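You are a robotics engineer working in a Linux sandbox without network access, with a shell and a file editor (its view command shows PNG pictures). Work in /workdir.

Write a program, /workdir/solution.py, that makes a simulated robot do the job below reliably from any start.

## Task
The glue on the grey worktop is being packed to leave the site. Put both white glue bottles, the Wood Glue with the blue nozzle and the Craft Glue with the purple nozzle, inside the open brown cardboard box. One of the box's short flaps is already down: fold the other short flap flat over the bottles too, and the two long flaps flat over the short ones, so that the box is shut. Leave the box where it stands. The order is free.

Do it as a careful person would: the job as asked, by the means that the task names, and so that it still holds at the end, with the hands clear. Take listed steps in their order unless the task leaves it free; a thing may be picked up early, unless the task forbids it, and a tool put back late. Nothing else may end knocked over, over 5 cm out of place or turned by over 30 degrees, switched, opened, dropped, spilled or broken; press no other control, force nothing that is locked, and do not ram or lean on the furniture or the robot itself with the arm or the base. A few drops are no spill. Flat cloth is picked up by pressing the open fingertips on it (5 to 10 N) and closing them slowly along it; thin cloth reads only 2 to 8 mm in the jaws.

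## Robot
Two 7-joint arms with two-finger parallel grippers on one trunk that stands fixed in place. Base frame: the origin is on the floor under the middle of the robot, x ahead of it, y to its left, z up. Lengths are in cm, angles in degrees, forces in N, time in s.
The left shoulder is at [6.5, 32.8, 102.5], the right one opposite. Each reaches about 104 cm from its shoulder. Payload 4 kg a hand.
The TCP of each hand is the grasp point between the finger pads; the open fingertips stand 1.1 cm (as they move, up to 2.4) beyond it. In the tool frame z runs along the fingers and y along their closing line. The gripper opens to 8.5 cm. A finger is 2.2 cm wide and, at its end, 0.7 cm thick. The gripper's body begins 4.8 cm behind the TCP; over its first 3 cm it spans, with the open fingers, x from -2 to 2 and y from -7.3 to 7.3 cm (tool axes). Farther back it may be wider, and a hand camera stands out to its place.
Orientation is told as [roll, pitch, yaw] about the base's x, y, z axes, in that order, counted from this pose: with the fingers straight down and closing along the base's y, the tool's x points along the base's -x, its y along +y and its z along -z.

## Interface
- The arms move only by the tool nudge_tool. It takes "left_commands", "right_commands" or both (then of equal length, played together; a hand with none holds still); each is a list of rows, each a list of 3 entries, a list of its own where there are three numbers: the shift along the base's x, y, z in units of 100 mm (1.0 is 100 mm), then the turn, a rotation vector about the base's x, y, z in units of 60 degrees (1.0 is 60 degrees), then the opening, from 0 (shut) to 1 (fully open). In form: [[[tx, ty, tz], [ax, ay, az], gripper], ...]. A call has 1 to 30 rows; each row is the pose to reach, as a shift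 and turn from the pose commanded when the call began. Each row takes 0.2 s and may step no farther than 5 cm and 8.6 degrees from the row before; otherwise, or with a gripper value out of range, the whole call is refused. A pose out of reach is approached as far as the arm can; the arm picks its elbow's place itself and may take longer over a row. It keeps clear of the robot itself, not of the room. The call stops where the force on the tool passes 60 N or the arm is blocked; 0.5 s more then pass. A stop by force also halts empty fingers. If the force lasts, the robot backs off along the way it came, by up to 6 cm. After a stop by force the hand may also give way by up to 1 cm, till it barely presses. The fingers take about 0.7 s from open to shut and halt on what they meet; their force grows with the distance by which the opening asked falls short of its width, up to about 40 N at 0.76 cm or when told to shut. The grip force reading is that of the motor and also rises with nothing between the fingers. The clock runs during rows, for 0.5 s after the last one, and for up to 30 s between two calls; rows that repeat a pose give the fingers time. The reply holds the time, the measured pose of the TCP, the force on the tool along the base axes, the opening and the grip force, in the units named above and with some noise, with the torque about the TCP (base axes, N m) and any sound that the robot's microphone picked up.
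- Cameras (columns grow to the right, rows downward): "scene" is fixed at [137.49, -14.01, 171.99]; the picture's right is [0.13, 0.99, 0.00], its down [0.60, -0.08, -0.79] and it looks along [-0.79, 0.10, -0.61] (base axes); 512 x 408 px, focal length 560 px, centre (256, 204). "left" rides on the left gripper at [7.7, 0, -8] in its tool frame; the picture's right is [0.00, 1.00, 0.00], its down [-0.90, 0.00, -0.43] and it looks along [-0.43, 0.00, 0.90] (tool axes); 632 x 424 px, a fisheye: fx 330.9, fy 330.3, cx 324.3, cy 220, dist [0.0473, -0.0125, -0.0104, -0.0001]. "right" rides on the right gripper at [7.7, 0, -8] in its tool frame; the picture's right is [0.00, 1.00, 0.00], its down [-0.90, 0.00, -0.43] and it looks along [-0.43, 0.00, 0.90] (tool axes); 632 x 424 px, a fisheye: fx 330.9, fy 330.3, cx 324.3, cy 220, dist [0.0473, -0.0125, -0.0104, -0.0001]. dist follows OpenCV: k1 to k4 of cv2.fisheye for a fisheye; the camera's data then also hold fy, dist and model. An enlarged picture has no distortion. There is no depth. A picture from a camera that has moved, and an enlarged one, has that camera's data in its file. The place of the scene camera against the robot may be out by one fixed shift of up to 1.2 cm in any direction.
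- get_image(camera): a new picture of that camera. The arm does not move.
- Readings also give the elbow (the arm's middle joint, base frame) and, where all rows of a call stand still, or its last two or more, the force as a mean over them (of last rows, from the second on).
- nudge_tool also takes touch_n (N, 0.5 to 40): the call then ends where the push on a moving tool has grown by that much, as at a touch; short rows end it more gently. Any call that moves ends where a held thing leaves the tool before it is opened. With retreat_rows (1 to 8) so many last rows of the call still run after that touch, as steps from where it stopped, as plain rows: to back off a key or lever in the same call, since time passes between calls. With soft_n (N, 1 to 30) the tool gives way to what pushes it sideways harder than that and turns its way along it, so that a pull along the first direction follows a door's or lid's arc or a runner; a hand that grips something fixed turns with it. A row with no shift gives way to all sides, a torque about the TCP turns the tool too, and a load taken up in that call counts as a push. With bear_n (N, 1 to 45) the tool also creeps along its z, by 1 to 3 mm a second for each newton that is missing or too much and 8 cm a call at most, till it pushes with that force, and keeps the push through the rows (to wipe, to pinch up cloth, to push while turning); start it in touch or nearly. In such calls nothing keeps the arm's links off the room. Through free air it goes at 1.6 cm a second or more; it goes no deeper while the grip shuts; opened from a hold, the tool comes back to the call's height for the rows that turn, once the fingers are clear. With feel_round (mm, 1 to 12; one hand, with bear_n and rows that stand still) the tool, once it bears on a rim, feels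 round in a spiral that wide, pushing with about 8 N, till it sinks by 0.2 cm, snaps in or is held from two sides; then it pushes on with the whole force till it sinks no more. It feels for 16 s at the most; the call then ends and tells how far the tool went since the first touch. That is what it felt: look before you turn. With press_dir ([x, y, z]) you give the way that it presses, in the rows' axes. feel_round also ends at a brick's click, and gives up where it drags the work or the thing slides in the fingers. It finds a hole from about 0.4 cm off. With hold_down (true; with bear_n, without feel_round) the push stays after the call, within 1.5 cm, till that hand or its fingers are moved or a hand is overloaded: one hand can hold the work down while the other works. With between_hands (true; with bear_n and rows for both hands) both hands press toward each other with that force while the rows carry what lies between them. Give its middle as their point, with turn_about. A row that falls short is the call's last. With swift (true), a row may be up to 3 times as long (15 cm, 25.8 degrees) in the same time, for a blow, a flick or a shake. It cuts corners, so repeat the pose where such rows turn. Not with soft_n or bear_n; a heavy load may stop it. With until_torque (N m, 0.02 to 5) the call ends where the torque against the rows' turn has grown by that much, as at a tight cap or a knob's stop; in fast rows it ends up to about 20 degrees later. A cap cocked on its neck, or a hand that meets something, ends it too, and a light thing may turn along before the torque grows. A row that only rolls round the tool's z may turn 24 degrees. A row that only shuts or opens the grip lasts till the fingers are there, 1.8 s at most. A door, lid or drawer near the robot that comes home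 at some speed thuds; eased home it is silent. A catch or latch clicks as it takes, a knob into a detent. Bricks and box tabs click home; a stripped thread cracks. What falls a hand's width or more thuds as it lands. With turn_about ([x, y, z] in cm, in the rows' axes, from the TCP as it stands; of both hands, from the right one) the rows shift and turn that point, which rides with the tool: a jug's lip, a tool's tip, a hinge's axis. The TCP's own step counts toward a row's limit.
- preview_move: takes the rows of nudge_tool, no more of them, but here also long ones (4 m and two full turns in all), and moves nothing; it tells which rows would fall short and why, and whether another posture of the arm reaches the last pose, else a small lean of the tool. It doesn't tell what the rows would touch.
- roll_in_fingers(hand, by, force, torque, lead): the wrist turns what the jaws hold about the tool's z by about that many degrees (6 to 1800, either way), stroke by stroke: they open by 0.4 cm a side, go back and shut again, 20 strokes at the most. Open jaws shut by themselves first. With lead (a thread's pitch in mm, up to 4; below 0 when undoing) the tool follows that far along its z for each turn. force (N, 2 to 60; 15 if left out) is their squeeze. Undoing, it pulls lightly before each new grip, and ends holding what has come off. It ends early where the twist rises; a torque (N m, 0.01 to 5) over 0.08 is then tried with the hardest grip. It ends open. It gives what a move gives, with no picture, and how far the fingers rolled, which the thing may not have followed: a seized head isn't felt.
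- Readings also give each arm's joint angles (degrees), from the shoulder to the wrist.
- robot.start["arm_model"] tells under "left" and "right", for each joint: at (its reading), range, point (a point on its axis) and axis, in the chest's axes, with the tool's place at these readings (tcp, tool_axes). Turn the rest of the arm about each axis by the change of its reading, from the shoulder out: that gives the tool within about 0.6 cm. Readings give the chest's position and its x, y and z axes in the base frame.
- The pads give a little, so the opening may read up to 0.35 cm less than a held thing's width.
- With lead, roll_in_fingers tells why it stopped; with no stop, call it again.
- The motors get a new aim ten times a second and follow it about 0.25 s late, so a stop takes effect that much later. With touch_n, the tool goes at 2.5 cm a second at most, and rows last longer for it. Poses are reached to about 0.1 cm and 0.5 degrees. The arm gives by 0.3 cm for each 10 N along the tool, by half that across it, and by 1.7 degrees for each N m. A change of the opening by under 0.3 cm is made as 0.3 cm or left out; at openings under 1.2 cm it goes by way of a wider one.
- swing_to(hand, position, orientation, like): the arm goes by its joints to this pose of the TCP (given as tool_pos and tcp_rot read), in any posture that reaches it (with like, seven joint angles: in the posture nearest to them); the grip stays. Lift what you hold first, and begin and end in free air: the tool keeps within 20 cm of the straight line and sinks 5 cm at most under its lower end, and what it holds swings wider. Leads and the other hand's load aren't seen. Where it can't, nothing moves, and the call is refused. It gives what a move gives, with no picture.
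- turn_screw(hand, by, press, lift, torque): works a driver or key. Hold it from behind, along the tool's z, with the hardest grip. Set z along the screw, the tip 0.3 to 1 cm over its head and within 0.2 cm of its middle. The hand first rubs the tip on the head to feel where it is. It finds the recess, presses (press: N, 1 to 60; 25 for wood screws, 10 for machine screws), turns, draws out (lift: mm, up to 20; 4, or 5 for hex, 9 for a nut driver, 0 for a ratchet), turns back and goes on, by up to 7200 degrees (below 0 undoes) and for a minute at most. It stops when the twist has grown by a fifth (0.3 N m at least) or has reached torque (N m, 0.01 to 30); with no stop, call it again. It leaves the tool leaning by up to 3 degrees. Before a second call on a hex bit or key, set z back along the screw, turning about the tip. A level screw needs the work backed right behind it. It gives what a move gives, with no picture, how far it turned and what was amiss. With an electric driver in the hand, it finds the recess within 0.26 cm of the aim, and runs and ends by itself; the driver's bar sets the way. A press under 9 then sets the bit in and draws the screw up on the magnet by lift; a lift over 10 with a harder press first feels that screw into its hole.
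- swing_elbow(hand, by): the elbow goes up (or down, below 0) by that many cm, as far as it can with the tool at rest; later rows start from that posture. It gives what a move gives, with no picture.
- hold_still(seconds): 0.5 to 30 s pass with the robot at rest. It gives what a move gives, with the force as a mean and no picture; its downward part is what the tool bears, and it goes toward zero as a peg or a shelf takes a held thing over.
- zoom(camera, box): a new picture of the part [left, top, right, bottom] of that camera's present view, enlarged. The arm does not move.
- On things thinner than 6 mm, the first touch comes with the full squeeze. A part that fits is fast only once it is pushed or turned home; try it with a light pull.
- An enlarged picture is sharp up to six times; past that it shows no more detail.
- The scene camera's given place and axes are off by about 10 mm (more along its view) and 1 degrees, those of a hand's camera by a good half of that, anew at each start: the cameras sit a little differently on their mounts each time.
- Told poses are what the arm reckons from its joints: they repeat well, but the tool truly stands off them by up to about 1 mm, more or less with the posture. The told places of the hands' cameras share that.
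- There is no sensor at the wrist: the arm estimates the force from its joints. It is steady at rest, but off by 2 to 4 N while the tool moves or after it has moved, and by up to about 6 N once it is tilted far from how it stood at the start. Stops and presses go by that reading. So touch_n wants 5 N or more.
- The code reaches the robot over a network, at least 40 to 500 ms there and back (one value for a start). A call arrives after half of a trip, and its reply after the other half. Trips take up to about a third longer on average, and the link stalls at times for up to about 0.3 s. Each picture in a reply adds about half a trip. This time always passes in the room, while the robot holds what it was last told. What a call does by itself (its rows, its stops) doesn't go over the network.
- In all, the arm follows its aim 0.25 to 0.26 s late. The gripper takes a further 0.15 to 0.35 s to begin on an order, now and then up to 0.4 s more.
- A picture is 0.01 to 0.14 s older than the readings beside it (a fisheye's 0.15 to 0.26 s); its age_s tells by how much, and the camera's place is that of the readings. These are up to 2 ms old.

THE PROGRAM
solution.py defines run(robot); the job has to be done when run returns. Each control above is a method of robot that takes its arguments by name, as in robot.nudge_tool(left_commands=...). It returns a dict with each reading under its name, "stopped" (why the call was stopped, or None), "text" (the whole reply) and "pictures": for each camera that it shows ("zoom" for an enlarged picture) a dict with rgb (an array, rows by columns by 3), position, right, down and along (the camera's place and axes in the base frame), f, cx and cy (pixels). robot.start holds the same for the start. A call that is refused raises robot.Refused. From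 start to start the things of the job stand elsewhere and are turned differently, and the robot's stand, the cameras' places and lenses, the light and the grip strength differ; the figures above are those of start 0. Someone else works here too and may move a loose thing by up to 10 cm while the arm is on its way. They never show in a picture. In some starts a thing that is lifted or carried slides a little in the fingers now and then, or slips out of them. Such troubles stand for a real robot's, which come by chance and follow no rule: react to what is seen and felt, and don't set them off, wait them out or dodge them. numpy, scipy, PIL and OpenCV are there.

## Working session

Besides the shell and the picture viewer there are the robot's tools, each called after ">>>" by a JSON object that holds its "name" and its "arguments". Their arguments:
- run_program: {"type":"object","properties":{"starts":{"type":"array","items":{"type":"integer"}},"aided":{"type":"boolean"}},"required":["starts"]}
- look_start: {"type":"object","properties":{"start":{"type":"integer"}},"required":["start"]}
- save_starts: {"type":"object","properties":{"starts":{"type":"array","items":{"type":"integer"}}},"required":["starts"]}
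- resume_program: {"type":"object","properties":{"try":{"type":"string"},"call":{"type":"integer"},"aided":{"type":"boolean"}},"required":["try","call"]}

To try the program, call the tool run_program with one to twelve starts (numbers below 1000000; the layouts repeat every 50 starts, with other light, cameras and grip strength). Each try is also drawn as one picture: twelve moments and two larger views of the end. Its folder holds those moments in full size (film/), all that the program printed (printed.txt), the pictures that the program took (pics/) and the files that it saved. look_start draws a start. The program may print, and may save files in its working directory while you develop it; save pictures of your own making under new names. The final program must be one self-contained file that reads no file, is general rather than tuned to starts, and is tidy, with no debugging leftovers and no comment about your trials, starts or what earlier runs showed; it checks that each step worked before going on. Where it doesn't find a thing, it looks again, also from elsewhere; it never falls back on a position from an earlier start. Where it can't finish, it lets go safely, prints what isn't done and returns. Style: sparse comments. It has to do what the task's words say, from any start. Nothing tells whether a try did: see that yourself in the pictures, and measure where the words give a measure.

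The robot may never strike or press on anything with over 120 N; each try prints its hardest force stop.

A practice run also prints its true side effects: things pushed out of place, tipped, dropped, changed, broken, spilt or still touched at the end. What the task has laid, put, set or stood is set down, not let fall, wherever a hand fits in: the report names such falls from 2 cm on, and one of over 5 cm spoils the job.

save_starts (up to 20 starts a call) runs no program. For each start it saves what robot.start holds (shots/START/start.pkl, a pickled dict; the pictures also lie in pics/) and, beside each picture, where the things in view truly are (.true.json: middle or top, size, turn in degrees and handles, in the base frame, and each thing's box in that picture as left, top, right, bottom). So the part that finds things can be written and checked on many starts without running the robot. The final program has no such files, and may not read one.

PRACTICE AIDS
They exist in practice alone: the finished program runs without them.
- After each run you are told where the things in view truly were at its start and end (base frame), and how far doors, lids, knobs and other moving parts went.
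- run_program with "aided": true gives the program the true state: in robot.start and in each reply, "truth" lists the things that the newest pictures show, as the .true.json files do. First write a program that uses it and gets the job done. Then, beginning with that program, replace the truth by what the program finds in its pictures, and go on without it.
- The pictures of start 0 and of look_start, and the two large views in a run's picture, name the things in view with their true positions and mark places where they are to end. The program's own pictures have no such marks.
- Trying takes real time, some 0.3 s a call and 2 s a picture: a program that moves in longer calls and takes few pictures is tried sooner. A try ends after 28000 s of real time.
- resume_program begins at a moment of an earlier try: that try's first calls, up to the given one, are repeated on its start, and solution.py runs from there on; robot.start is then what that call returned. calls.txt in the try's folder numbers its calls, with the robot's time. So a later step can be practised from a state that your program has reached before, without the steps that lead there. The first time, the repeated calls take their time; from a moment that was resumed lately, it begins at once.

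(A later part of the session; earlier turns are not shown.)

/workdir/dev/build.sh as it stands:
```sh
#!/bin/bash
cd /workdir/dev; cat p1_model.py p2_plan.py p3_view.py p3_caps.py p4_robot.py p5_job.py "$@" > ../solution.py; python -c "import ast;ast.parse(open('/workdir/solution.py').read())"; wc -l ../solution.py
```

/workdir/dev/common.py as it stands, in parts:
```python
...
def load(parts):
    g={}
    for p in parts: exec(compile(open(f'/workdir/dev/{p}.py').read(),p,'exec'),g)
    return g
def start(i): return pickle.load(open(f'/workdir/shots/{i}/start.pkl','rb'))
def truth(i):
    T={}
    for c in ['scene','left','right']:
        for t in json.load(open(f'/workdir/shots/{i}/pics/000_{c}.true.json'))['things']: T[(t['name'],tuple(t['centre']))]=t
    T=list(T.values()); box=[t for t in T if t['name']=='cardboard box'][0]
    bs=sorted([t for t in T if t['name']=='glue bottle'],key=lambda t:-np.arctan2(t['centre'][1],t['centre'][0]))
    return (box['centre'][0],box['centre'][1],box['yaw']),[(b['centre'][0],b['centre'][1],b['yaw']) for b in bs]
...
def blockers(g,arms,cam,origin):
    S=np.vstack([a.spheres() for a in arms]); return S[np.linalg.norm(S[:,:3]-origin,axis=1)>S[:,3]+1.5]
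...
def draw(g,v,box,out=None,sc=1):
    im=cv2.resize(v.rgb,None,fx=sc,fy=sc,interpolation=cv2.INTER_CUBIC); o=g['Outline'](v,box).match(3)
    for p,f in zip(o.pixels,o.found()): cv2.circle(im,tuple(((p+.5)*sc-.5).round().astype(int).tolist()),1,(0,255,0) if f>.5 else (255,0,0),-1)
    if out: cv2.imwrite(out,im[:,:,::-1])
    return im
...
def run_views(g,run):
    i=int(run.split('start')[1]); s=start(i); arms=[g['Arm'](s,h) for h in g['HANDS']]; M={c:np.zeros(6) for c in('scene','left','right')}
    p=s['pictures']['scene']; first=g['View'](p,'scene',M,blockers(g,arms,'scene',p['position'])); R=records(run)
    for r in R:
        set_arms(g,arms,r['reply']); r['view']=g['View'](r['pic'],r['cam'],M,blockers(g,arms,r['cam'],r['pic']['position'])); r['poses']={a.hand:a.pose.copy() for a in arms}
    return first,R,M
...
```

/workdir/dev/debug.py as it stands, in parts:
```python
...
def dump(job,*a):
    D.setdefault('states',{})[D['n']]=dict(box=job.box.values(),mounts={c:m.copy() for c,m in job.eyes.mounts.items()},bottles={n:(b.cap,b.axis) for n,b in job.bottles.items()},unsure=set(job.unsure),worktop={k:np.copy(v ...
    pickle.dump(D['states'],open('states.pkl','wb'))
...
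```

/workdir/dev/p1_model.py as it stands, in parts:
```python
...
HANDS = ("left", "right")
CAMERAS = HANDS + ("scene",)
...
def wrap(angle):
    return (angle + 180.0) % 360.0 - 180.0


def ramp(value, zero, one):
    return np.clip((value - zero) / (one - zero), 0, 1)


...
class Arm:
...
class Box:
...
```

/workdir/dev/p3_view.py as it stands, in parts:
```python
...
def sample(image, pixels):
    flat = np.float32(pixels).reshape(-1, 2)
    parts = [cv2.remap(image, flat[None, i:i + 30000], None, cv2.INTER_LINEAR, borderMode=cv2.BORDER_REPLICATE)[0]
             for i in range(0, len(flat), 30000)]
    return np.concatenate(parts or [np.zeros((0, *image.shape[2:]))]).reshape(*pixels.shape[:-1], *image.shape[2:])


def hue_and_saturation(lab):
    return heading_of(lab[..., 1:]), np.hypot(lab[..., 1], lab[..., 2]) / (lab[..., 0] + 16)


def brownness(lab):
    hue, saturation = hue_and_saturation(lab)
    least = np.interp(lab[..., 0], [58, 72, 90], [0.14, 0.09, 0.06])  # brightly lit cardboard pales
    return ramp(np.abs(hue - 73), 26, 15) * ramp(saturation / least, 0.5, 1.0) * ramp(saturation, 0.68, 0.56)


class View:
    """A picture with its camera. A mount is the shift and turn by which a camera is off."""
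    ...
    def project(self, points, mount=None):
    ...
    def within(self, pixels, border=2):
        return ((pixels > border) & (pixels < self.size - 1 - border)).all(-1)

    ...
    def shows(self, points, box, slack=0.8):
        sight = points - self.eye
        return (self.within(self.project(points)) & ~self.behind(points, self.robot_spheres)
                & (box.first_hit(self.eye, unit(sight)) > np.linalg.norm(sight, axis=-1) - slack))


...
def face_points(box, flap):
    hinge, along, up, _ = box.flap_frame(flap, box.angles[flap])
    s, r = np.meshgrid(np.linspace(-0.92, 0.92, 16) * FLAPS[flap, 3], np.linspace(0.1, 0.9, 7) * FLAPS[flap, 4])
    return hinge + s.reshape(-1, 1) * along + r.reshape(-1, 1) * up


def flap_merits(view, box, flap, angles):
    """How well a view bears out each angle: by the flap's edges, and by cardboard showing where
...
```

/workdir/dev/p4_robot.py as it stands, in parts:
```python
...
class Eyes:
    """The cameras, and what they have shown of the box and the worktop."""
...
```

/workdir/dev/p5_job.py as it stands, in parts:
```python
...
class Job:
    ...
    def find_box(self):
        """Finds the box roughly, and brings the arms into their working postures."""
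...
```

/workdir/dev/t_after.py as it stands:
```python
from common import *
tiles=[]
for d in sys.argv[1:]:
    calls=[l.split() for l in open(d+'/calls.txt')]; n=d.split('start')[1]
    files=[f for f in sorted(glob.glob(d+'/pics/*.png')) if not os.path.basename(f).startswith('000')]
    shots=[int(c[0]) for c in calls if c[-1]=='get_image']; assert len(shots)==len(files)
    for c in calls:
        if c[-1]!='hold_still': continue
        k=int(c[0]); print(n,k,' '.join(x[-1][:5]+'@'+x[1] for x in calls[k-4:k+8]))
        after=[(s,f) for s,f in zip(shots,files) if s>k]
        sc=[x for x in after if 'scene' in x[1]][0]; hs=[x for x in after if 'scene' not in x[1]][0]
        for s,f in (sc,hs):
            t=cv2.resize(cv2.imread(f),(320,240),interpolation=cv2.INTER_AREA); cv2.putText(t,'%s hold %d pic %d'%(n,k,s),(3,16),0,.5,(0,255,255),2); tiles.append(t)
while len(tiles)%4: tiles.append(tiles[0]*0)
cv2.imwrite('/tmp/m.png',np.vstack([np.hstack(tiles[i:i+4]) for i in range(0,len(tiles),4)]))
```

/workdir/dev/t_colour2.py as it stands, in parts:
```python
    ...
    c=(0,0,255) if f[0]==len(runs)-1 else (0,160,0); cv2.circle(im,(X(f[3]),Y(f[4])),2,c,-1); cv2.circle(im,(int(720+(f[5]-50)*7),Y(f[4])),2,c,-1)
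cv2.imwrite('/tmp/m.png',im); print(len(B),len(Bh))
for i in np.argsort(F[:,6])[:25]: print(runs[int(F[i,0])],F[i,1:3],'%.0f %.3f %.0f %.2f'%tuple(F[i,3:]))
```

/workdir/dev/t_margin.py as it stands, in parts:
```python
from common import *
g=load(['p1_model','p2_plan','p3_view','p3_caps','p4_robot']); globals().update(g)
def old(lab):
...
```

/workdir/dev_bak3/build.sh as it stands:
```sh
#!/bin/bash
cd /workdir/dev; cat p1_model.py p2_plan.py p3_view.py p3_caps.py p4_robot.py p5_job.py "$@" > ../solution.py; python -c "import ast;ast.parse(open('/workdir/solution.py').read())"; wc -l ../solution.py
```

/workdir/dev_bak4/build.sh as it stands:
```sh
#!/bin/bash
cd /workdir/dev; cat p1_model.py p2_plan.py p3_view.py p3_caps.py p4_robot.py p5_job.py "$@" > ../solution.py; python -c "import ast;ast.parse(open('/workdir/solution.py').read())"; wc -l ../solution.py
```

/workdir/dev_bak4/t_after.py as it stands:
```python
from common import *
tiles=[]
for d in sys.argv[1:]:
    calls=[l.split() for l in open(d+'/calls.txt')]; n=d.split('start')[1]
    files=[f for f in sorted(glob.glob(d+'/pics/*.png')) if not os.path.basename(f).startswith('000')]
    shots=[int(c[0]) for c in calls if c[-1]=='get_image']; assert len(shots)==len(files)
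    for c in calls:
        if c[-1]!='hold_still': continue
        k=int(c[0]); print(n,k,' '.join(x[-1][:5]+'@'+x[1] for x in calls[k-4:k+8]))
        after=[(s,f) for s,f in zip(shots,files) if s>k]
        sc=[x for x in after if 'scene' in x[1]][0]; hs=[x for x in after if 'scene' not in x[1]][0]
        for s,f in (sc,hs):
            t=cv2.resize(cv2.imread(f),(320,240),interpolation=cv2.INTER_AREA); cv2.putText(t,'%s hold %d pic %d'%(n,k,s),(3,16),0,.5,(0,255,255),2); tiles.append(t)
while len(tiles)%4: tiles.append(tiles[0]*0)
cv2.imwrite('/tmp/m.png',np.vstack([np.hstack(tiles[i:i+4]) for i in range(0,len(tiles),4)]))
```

```bash
cd /workdir/dev; cat > t_light.py <<'EOF'
from common import *
g=load(['p1_model','p2_plan','p3_view','p3_caps','p4_robot']); globals().update(g)
ids=sorted(int(x) for x in os.listdir('/workdir/shots'))[int(sys.argv[1])::2]; out=[]; A=np.arange(-90,61,5.)
for i in ids:
    s=start(i); arms=[Arm(s,h) for h in HANDS]; E=Eyes(None); p=s['pictures']['scene']
    v=View(p,'scene',E.mounts,blockers(g,arms,'scene',p['position'])); E.find_box([v]); b,bs=truth(i); T=Box(*b)
    ok=E.box is not None and np.hypot(*(E.box.origin[:2]-b[:2]))<4 and abs(wrap(E.box.yaw-b[2]))<5
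    row=dict(i=i,ok=ok,found=E.box is not None)
    if ok:
        box=E.box; F=[]
        for f in range(4):
            P=face_points(box,f); P=P[v.shows(P,box)]
            if len(P)>15: lab=sample(v.lab,v.project(P)); h,sa=hue_and_saturation(lab); F.append([*np.median([lab[:,0],sa,h],1),brownness(lab).mean()])
        row['F']=np.array(F); row['margin']=[]
        for f in range(3):
            m=flap_merits(v,box,f,np.r_[box.angles[f],A]); far=np.abs(A-box.angles[f])>20; row['margin'].append((m[0]-m[1:][far].max(),A[far][np.argmax(m[1:][far])]))
    caps=[]
    for cam in CAMERAS:
        q=s['pictures'][cam]; w=v if cam=='scene' else View(q,cam,E.mounts,blockers(g,arms,cam,q['position']))
        for x,y,_ in bs:
            c=np.array([x,y,104.5])
            if not w.shows(c[None],T)[0] or not w.within(w.project(c),25): continue
            u=w.project(c).round().astype(int); win=w.lab[max(u[1]-22,0):u[1]+22,max(u[0]-22,0):u[0]+22]; h,sa=hue_and_saturation(win)
            m=ndimage.binary_erosion((h<-30)&(h>-110)&(sa>.2))
            if m.sum()>12: caps.append([*np.median([win[m][:,0],sa[m],h[m]],1),CAMERAS.index(cam)])
    row['caps']=np.array(caps).reshape(-1,4); out.append(row)
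pickle.dump(out,open('/tmp/light%s.pkl'%sys.argv[1],'wb'))
EOF
cat > t_light2.py <<'EOF'
from common import *
np.set_printoptions(precision=2)
out=sum((pickle.load(open('/tmp/light%d.pkl'%i,'rb')) for i in (0,1)),[])
print(len(out),'wrong',[r['i'] for r in out if r['found'] and not r['ok']],'not found',[r['i'] for r in out if not r['found']])
o=[r for r in out if r['ok'] and len(r['F'])]
for nm,key in (('least brown',lambda r:r['F'][:,3].min()),('palest',lambda r:r['F'][:,1].min()),('lightest',lambda r:-r['F'][:,0].max()),('darkest',lambda r:r['F'][:,0].max()),('hue low',lambda r:r['F'][:,2].min()),('hue high',lambda r:-r['F'][:,2].max()),('margin',lambda r:min(m[0] for m in r['margin']))):
    print(nm,' '.join('%d:%.2f'%(r['i'],abs(key(r)) if nm!='margin' else key(r)) for r in sorted(o,key=key)[:8]))
C=np.vstack([np.c_[r['caps'],np.full(len(r['caps']),r['i'])] for r in out])
for nm,sel in (('blue',C[:,2]<-67),('purple',C[:,2]>=-67)):
    c=C[sel]; print(nm,len(c),'hue',np.percentile(c[:,2],[0,1,5,50,95,99,100]),'sat',np.percentile(c[:,1],[0,1,5,50]),'low',[(int(x[4]),int(x[3]),round(float(x[1]),2),int(x[0])) for x in c[np.argsort(c[:,1])[:6]]])
EOF
time (python t_light.py 0 & python t_light.py 1; wait); python t_light2.py
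```

```text
210 wrong [330] not found []
least brown 45:0.83 25:0.92 348:0.94 325:0.97 9:0.98 1516:0.98 323:1.00 27:1.00
palest 1516:0.10 323:0.12 1598:0.13 467:0.13 303:0.13 27:0.13 32:0.13 339:0.13
lightest 45:94.94 1513:84.19 4:80.79 328:80.71 1538:80.18 345:79.09 1517:78.79 332:78.15
darkest 44:47.28 25:50.21 231:54.05 1546:55.51 1507:55.75 315:56.30 0:56.91 13:57.07
hue low 314:67.06 339:67.44 1593:67.56 381:68.59 1552:69.21 16:69.21 531:69.31 1596:69.37
hue high 45:86.97 48:82.28 1588:81.01 325:80.96 1590:79.56 33:79.15 310:78.77 26:78.54
margin 303:-25.60 1556:-20.69 1565:-16.92 30:-13.44 1580:-13.06 1561:-13.04 1551:-12.10 1530:-9.94
blue 210 hue [-91.71 -89.52 -87.72 -83.44 -79.28 -78.19 -77.7 ] sat [0.45 0.55 0.6  0.72] low [(339, 2, 0.45, 59), (1526, 2, 0.54, 27), (1561, 2, 0.55, 49), (39, 2, 0.56, 50), (32, 2, 0.56, 51), (1582, 2, 0.56, 49)]
purple 202 hue [-58.32 -55.8  -55.44 -53.64 -52.03 -51.48 -48.26] sat [0.55 0.61 0.66 0.81] low [(339, 2, 0.55, 53), (39, 2, 0.6, 45), (27, 2, 0.61, 44), (375, 2, 0.62, 42), (1582, 2, 0.62, 43), (307, 2, 0.63, 46)]
real	2m18.971s
user	4m25.467s
sys	0m4.273s
```

```bash
cd /workdir/dev; cat > t_light3.py <<'EOF'
from common import *
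g=load(['p1_model','p2_plan','p3_view','p3_caps','p4_robot']); globals().update(g); new=g['brownness']
def old(lab):
    hue, saturation = hue_and_saturation(lab)
    return ramp(np.abs(hue - 76), 26, 15) * ramp(saturation, 0.06, 0.14) * ramp(saturation, 0.68, 0.56)
out=sum((pickle.load(open('/tmp/light%d.pkl'%i,'rb')) for i in (0,1)),[]); A=np.arange(-90,61,5.); tiles=[]
ids=[330]+[r['i'] for r in out if r['ok'] and min(m[0] for m in r['margin'])<-9]+[45,1516,44]
for i in ids:
    s=start(i); arms=[Arm(s,h) for h in HANDS]; p=s['pictures']['scene']; b,_=truth(i); txt='%d'%i
    for fn in (old,new):
        g['brownness']=fn; E=Eyes(None); v=View(p,'scene',E.mounts,blockers(g,arms,'scene',p['position'])); E.find_box([v]); box=E.box
        txt+=' | err %s'%np.r_[box.origin[:2]-b[:2],wrap(box.yaw-b[2])]
        for f in range(3):
            m=flap_merits(v,box,f,np.r_[box.angles[f],A]); far=np.abs(A-box.angles[f])>20; txt+=' %.0f@%.0f'%(m[0]-m[1:][far].max(),A[far][np.argmax(m[1:][far])])
    print(txt); t=cv2.resize(draw(g,v,box),(320,255),interpolation=cv2.INTER_AREA); cv2.putText(t,str(i),(3,16),0,.55,(255,255,0),2); tiles.append(t)
while len(tiles)%4: tiles.append(tiles[0]*0)
cv2.imwrite('/tmp/m.png',np.vstack([np.hstack(tiles[i:i+4]) for i in range(0,len(tiles),4)])[:,:,::-1])
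EOF
python t_light3.py
```

```text
330 | err [-4.2 -1.6  1.1] -35@55 47@20 60@0 | err [-4.2 -1.6  1.1] -35@55 47@20 60@0
30 | err [-2.   0.5  0.6] -14@55 37@20 58@-5 | err [-2.   0.5  0.6] -13@55 38@20 58@-5
303 | err [-0.3 -0.5  0.5] -25@55 28@0 59@20 | err [-0.4 -0.4  0.5] -26@55 36@0 58@20
1530 | err [-0.1  0.5 -2. ] -10@60 59@20 60@-10 | err [-0.2  0.6 -2. ] -10@60 59@20 60@-10
1556 | err [-1.7 -3.4  0.6] -21@50 59@20 48@15 | err [-1.7 -3.4  0.6] -21@50 59@20 48@15
1580 | err [ 1.3  0.7 -1.1] -13@60 60@20 56@5 | err [ 1.3  0.7 -1.1] -13@60 60@20 56@5
1551 | err [-1.4  0.6  0.5] -12@55 47@15 59@20 | err [-1.4  0.6  0.5] -12@55 47@15 59@20
1561 | err [ 0.9 -0.5  0.2] -14@-30 32@20 46@-90 | err [ 0.9 -0.5  0.2] -13@-30 33@20 46@-90
1565 | err [ 0.9 -0.7 -0.5] -17@-40 29@20 44@-90 | err [ 0.9 -0.7 -0.5] -17@-40 30@20 45@-90
45 | err [ 1.5 -0.1  0.3] 14@50 32@-90 36@25 | err [ 1.5 -0.1  0.3] 14@50 32@-90 24@-35
1516 | err [ 0.8 -1.9  0.2] 5@-20 50@15 -62@-90 | err [ 0.8 -1.9  0.2] 7@-20 51@15 44@-90
44 | err [0.9 0.8 0.1] 23@5 19@20 43@20 | err [0.9 0.8 0.1] 23@5 19@20 43@20
```

View /tmp/m.png

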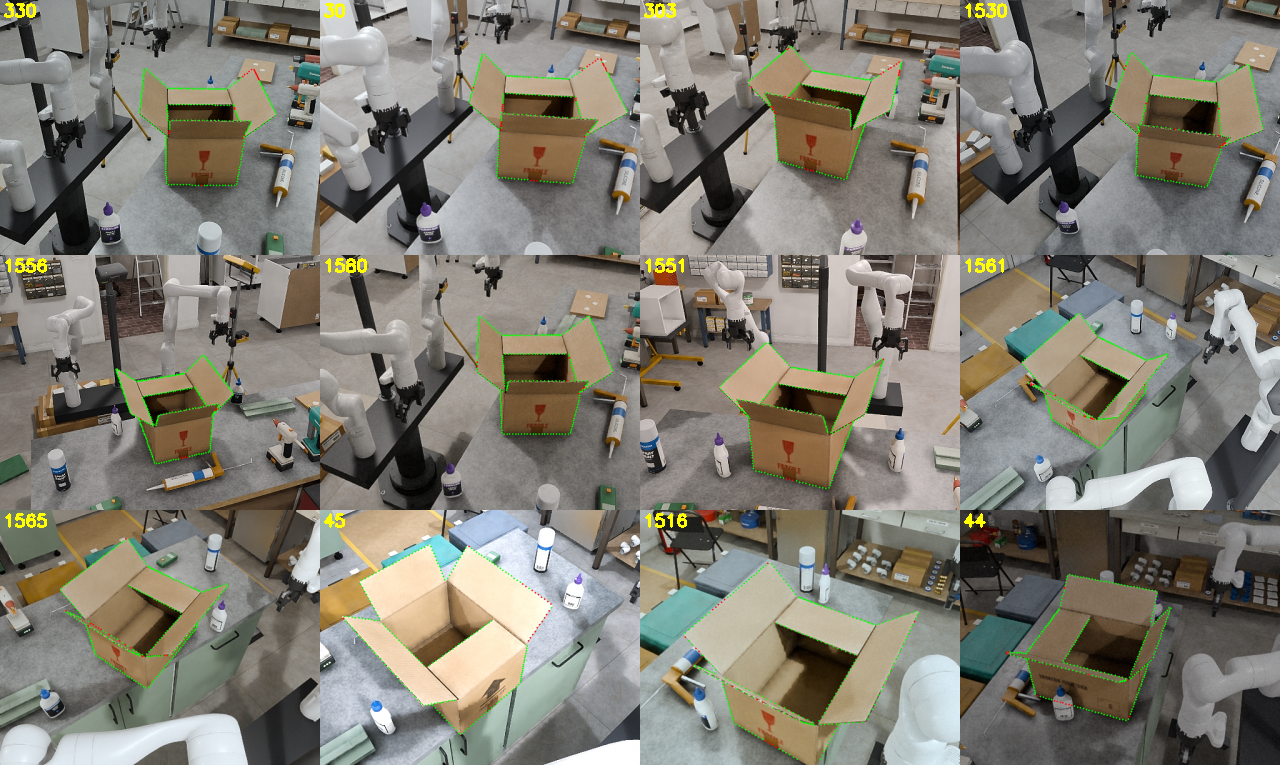

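```bash
cd /workdir/dev; python t_check.py $(ls -d ../runs/027_* | grep -v 1003); cp /tmp/m.png /tmp/m1.png; python t_after.py ../runs/027_*
```

```text
1001 holds [('86', '179.7')] [('W', [12.5, -6.4, 14.4], 'up', '084'), ('C', [12.5, 4.8, 14.4], 'up', '139')]
1006 holds [('61', '117.5')] [('W', [11.5, 6.6, 14.9], 'up', '162'), ('C', [12.3, -2.4, 14.5], 'up', '189')]
1009 holds [] [('W', [11.4, 7.3, 14.5], 'up', '083'), ('C', [-0.0, 3.6, 14.7], 'up', '111')]
1013 holds [] [('W', [-2.0, -2.0, 14.8], 'up', '084'), ('C', [7.9, 0.5, 14.4], 'up', '113')]
1016 holds [('93', '165.5'), ('116', '207.1'), ('142', '248.9')] [('W', [-0.5, -6.2, 14.5], 'up', '244'), ('C', [8.4, 0.9, 14.7], 'up', '271')]
1020 holds [] [('W', [12.3, 7.1, 14.7], 'up', '110'), ('C', [3.6, 1.2, 14.7], 'up', '110')]
1029 holds [] [('W', [-1.0, -7.2, 14.8], 'up', '157'), ('C', [7.4, 0.5, 14.8], 'up', '157')]
1032 holds [] [('W', [11.6, -6.8, 14.6], 'up', '084'), ('C', [11.0, 2.9, 15.1], 'up', '114')]
1042 holds [] [('W', [11.9, -6.7, 15.5], 'up', '108'), ('C', [6.5, 2.5, 15.0], 'up', '108')]
1043 holds [('58', '115.5'), ('154', '340.5'), ('206', '475.4'), ('208', '478.8')] [('W', [11.5, -6.1, 14.9], 'up', '295'), ('C', [10.5, 5.5, 14.7], 'up', '322')]
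1044 holds [('115', '270.2')] [('W', [8.4, 5.9, 14.7], 'up', '116'), ('C', [6.0, -4.1, 14.6], 'up', '197')]
1001 86 get_i@175.4 get_i@175.6 nudge@178.1 hold_@179.7 nudge@181.5 nudge@185.9 get_i@186.0 get_i@186.6 nudge@189.7 get_i@189.7 nudge@191.0 get_i@191.1
1006 61 get_i@111.3 get_i@111.5 nudge@115.8 hold_@117.5 nudge@119.3 nudge@121.6 get_i@121.8 get_i@122.5 nudge@124.6 get_i@124.7 nudge@126.1 get_i@126.2
1016 93 get_i@161.7 get_i@161.8 nudge@163.9 hold_@165.5 nudge@167.3 nudge@171.5 get_i@171.6 get_i@172.2 nudge@174.6 get_i@174.7 nudge@176.0 get_i@176.1
1016 116 get_i@202.0 get_i@202.2 nudge@205.5 hold_@207.1 nudge@208.9 nudge@212.1 get_i@212.3 get_i@212.8 nudge@215.1 get_i@215.2 nudge@216.4 get_i@216.6
1016 142 get_i@243.9 get_i@244.1 nudge@247.2 hold_@248.9 nudge@250.8 nudge@253.4 get_i@253.5 get_i@254.2 nudge@256.2 get_i@256.3 nudge@257.6 get_i@257.7
1043 58 get_i@109.2 get_i@109.5 nudge@113.8 hold_@115.5 nudge@117.5 nudge@120.4 get_i@120.6 get_i@121.2 nudge@123.4 get_i@123.5 nudge@125.0 get_i@125.2
1043 154 get_i@336.3 get_i@336.6 nudge@338.9 hold_@340.5 nudge@342.5 nudge@344.8 get_i@345.1 get_i@345.8 nudge@347.9 get_i@348.1 nudge@349.5 get_i@349.7
1043 206 nudge@468.1 nudge@471.9 nudge@473.5 hold_@475.4 nudge@477.1 hold_@478.8 nudge@485.8 nudge@491.1 nudge@495.5 nudge@497.4 nudge@499.1 get_i@499.3
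1043 208 nudge@473.5 hold_@475.4 nudge@477.1 hold_@478.8 nudge@485.8 nudge@491.1 nudge@495.5 nudge@497.4 nudge@499.1 get_i@499.3 nudge@505.0 get_i@505.2
1044 115 get_i@262.8 get_i@263.4 nudge@268.3 hold_@270.2 nudge@272.3 nudge@275.0 get_i@275.4 get_i@276.5 nudge@279.1 get_i@279.5 nudge@281.2 get_i@281.6
```

View /tmp/m1.png

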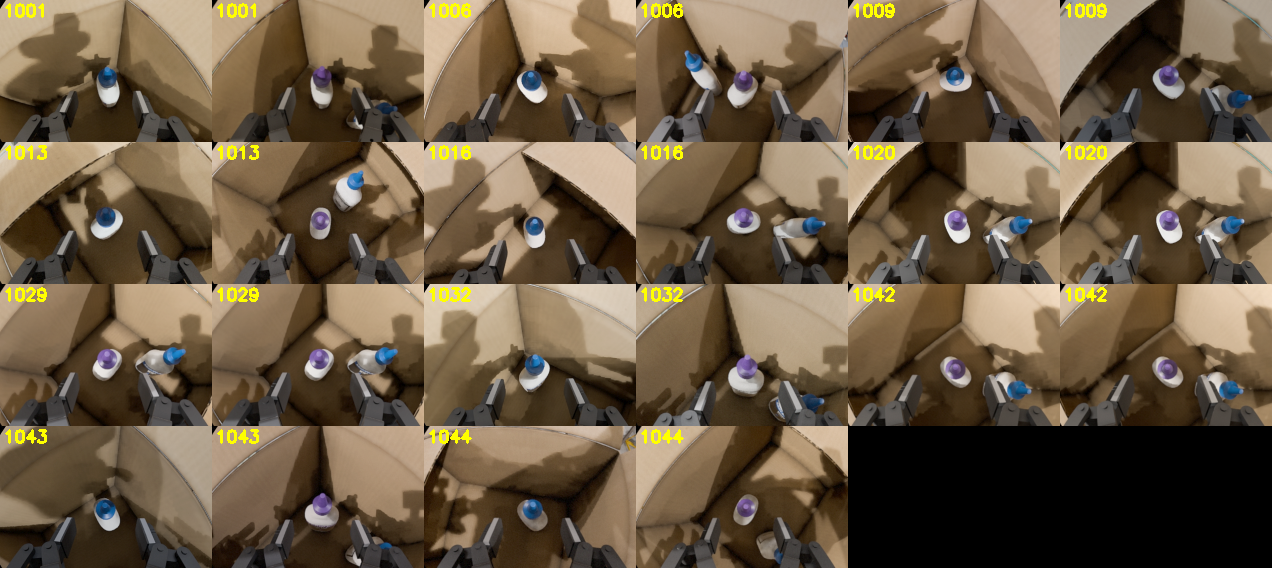

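View /tmp/m.png

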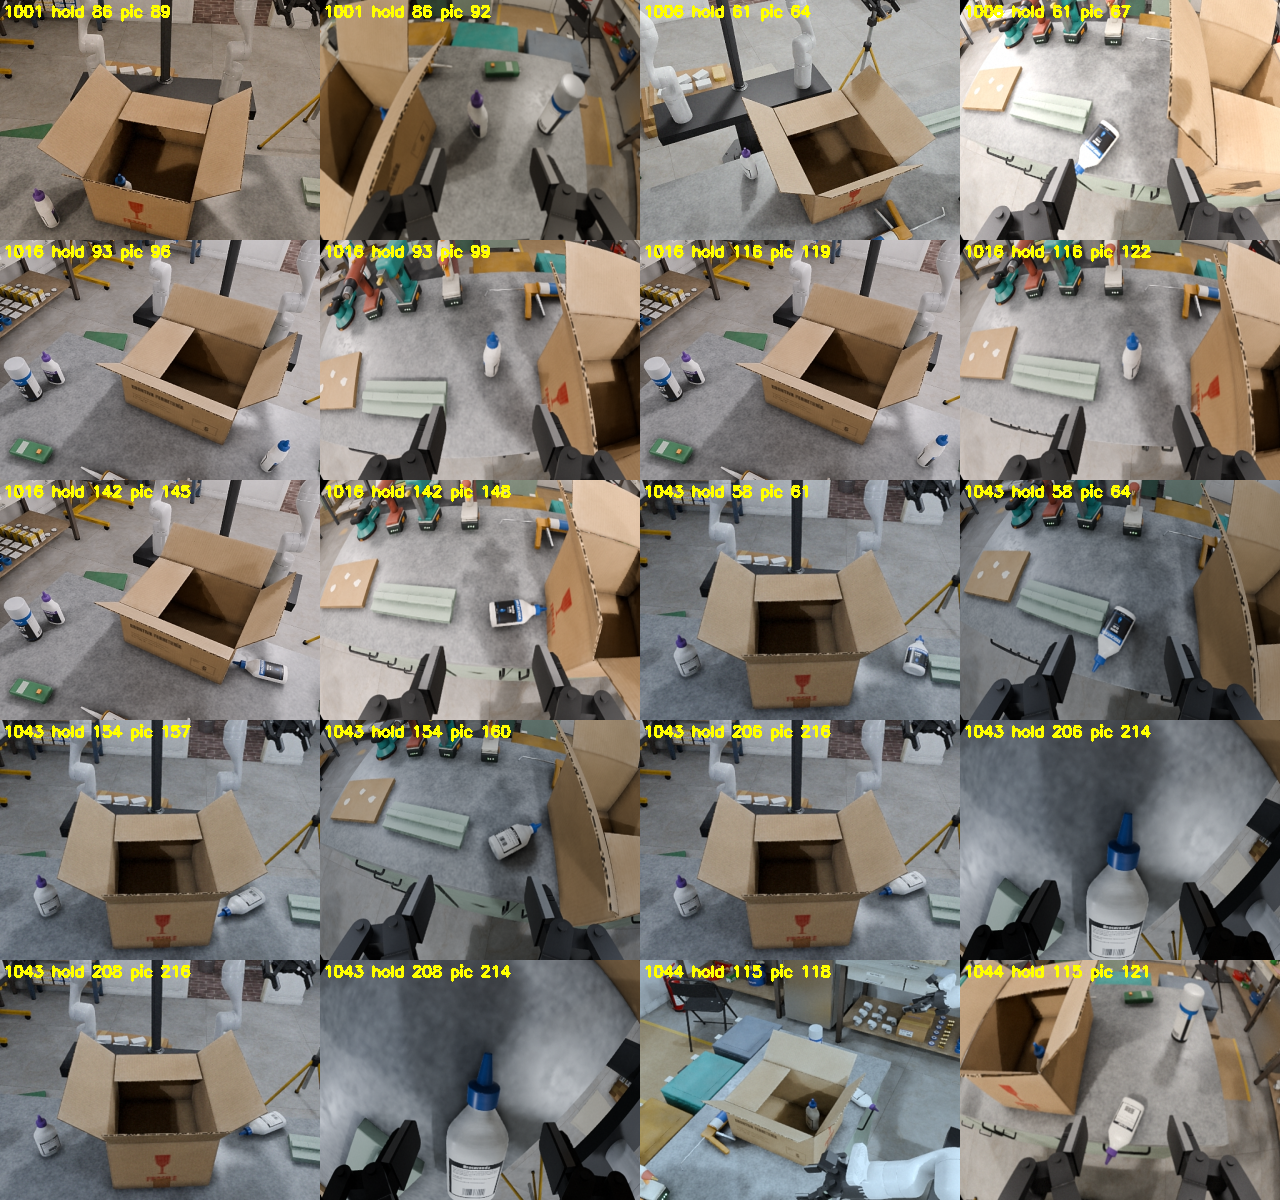

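```bash
cd /workdir/dev; ./build.sh debug.py
```

```text
2195 ../solution.py
```

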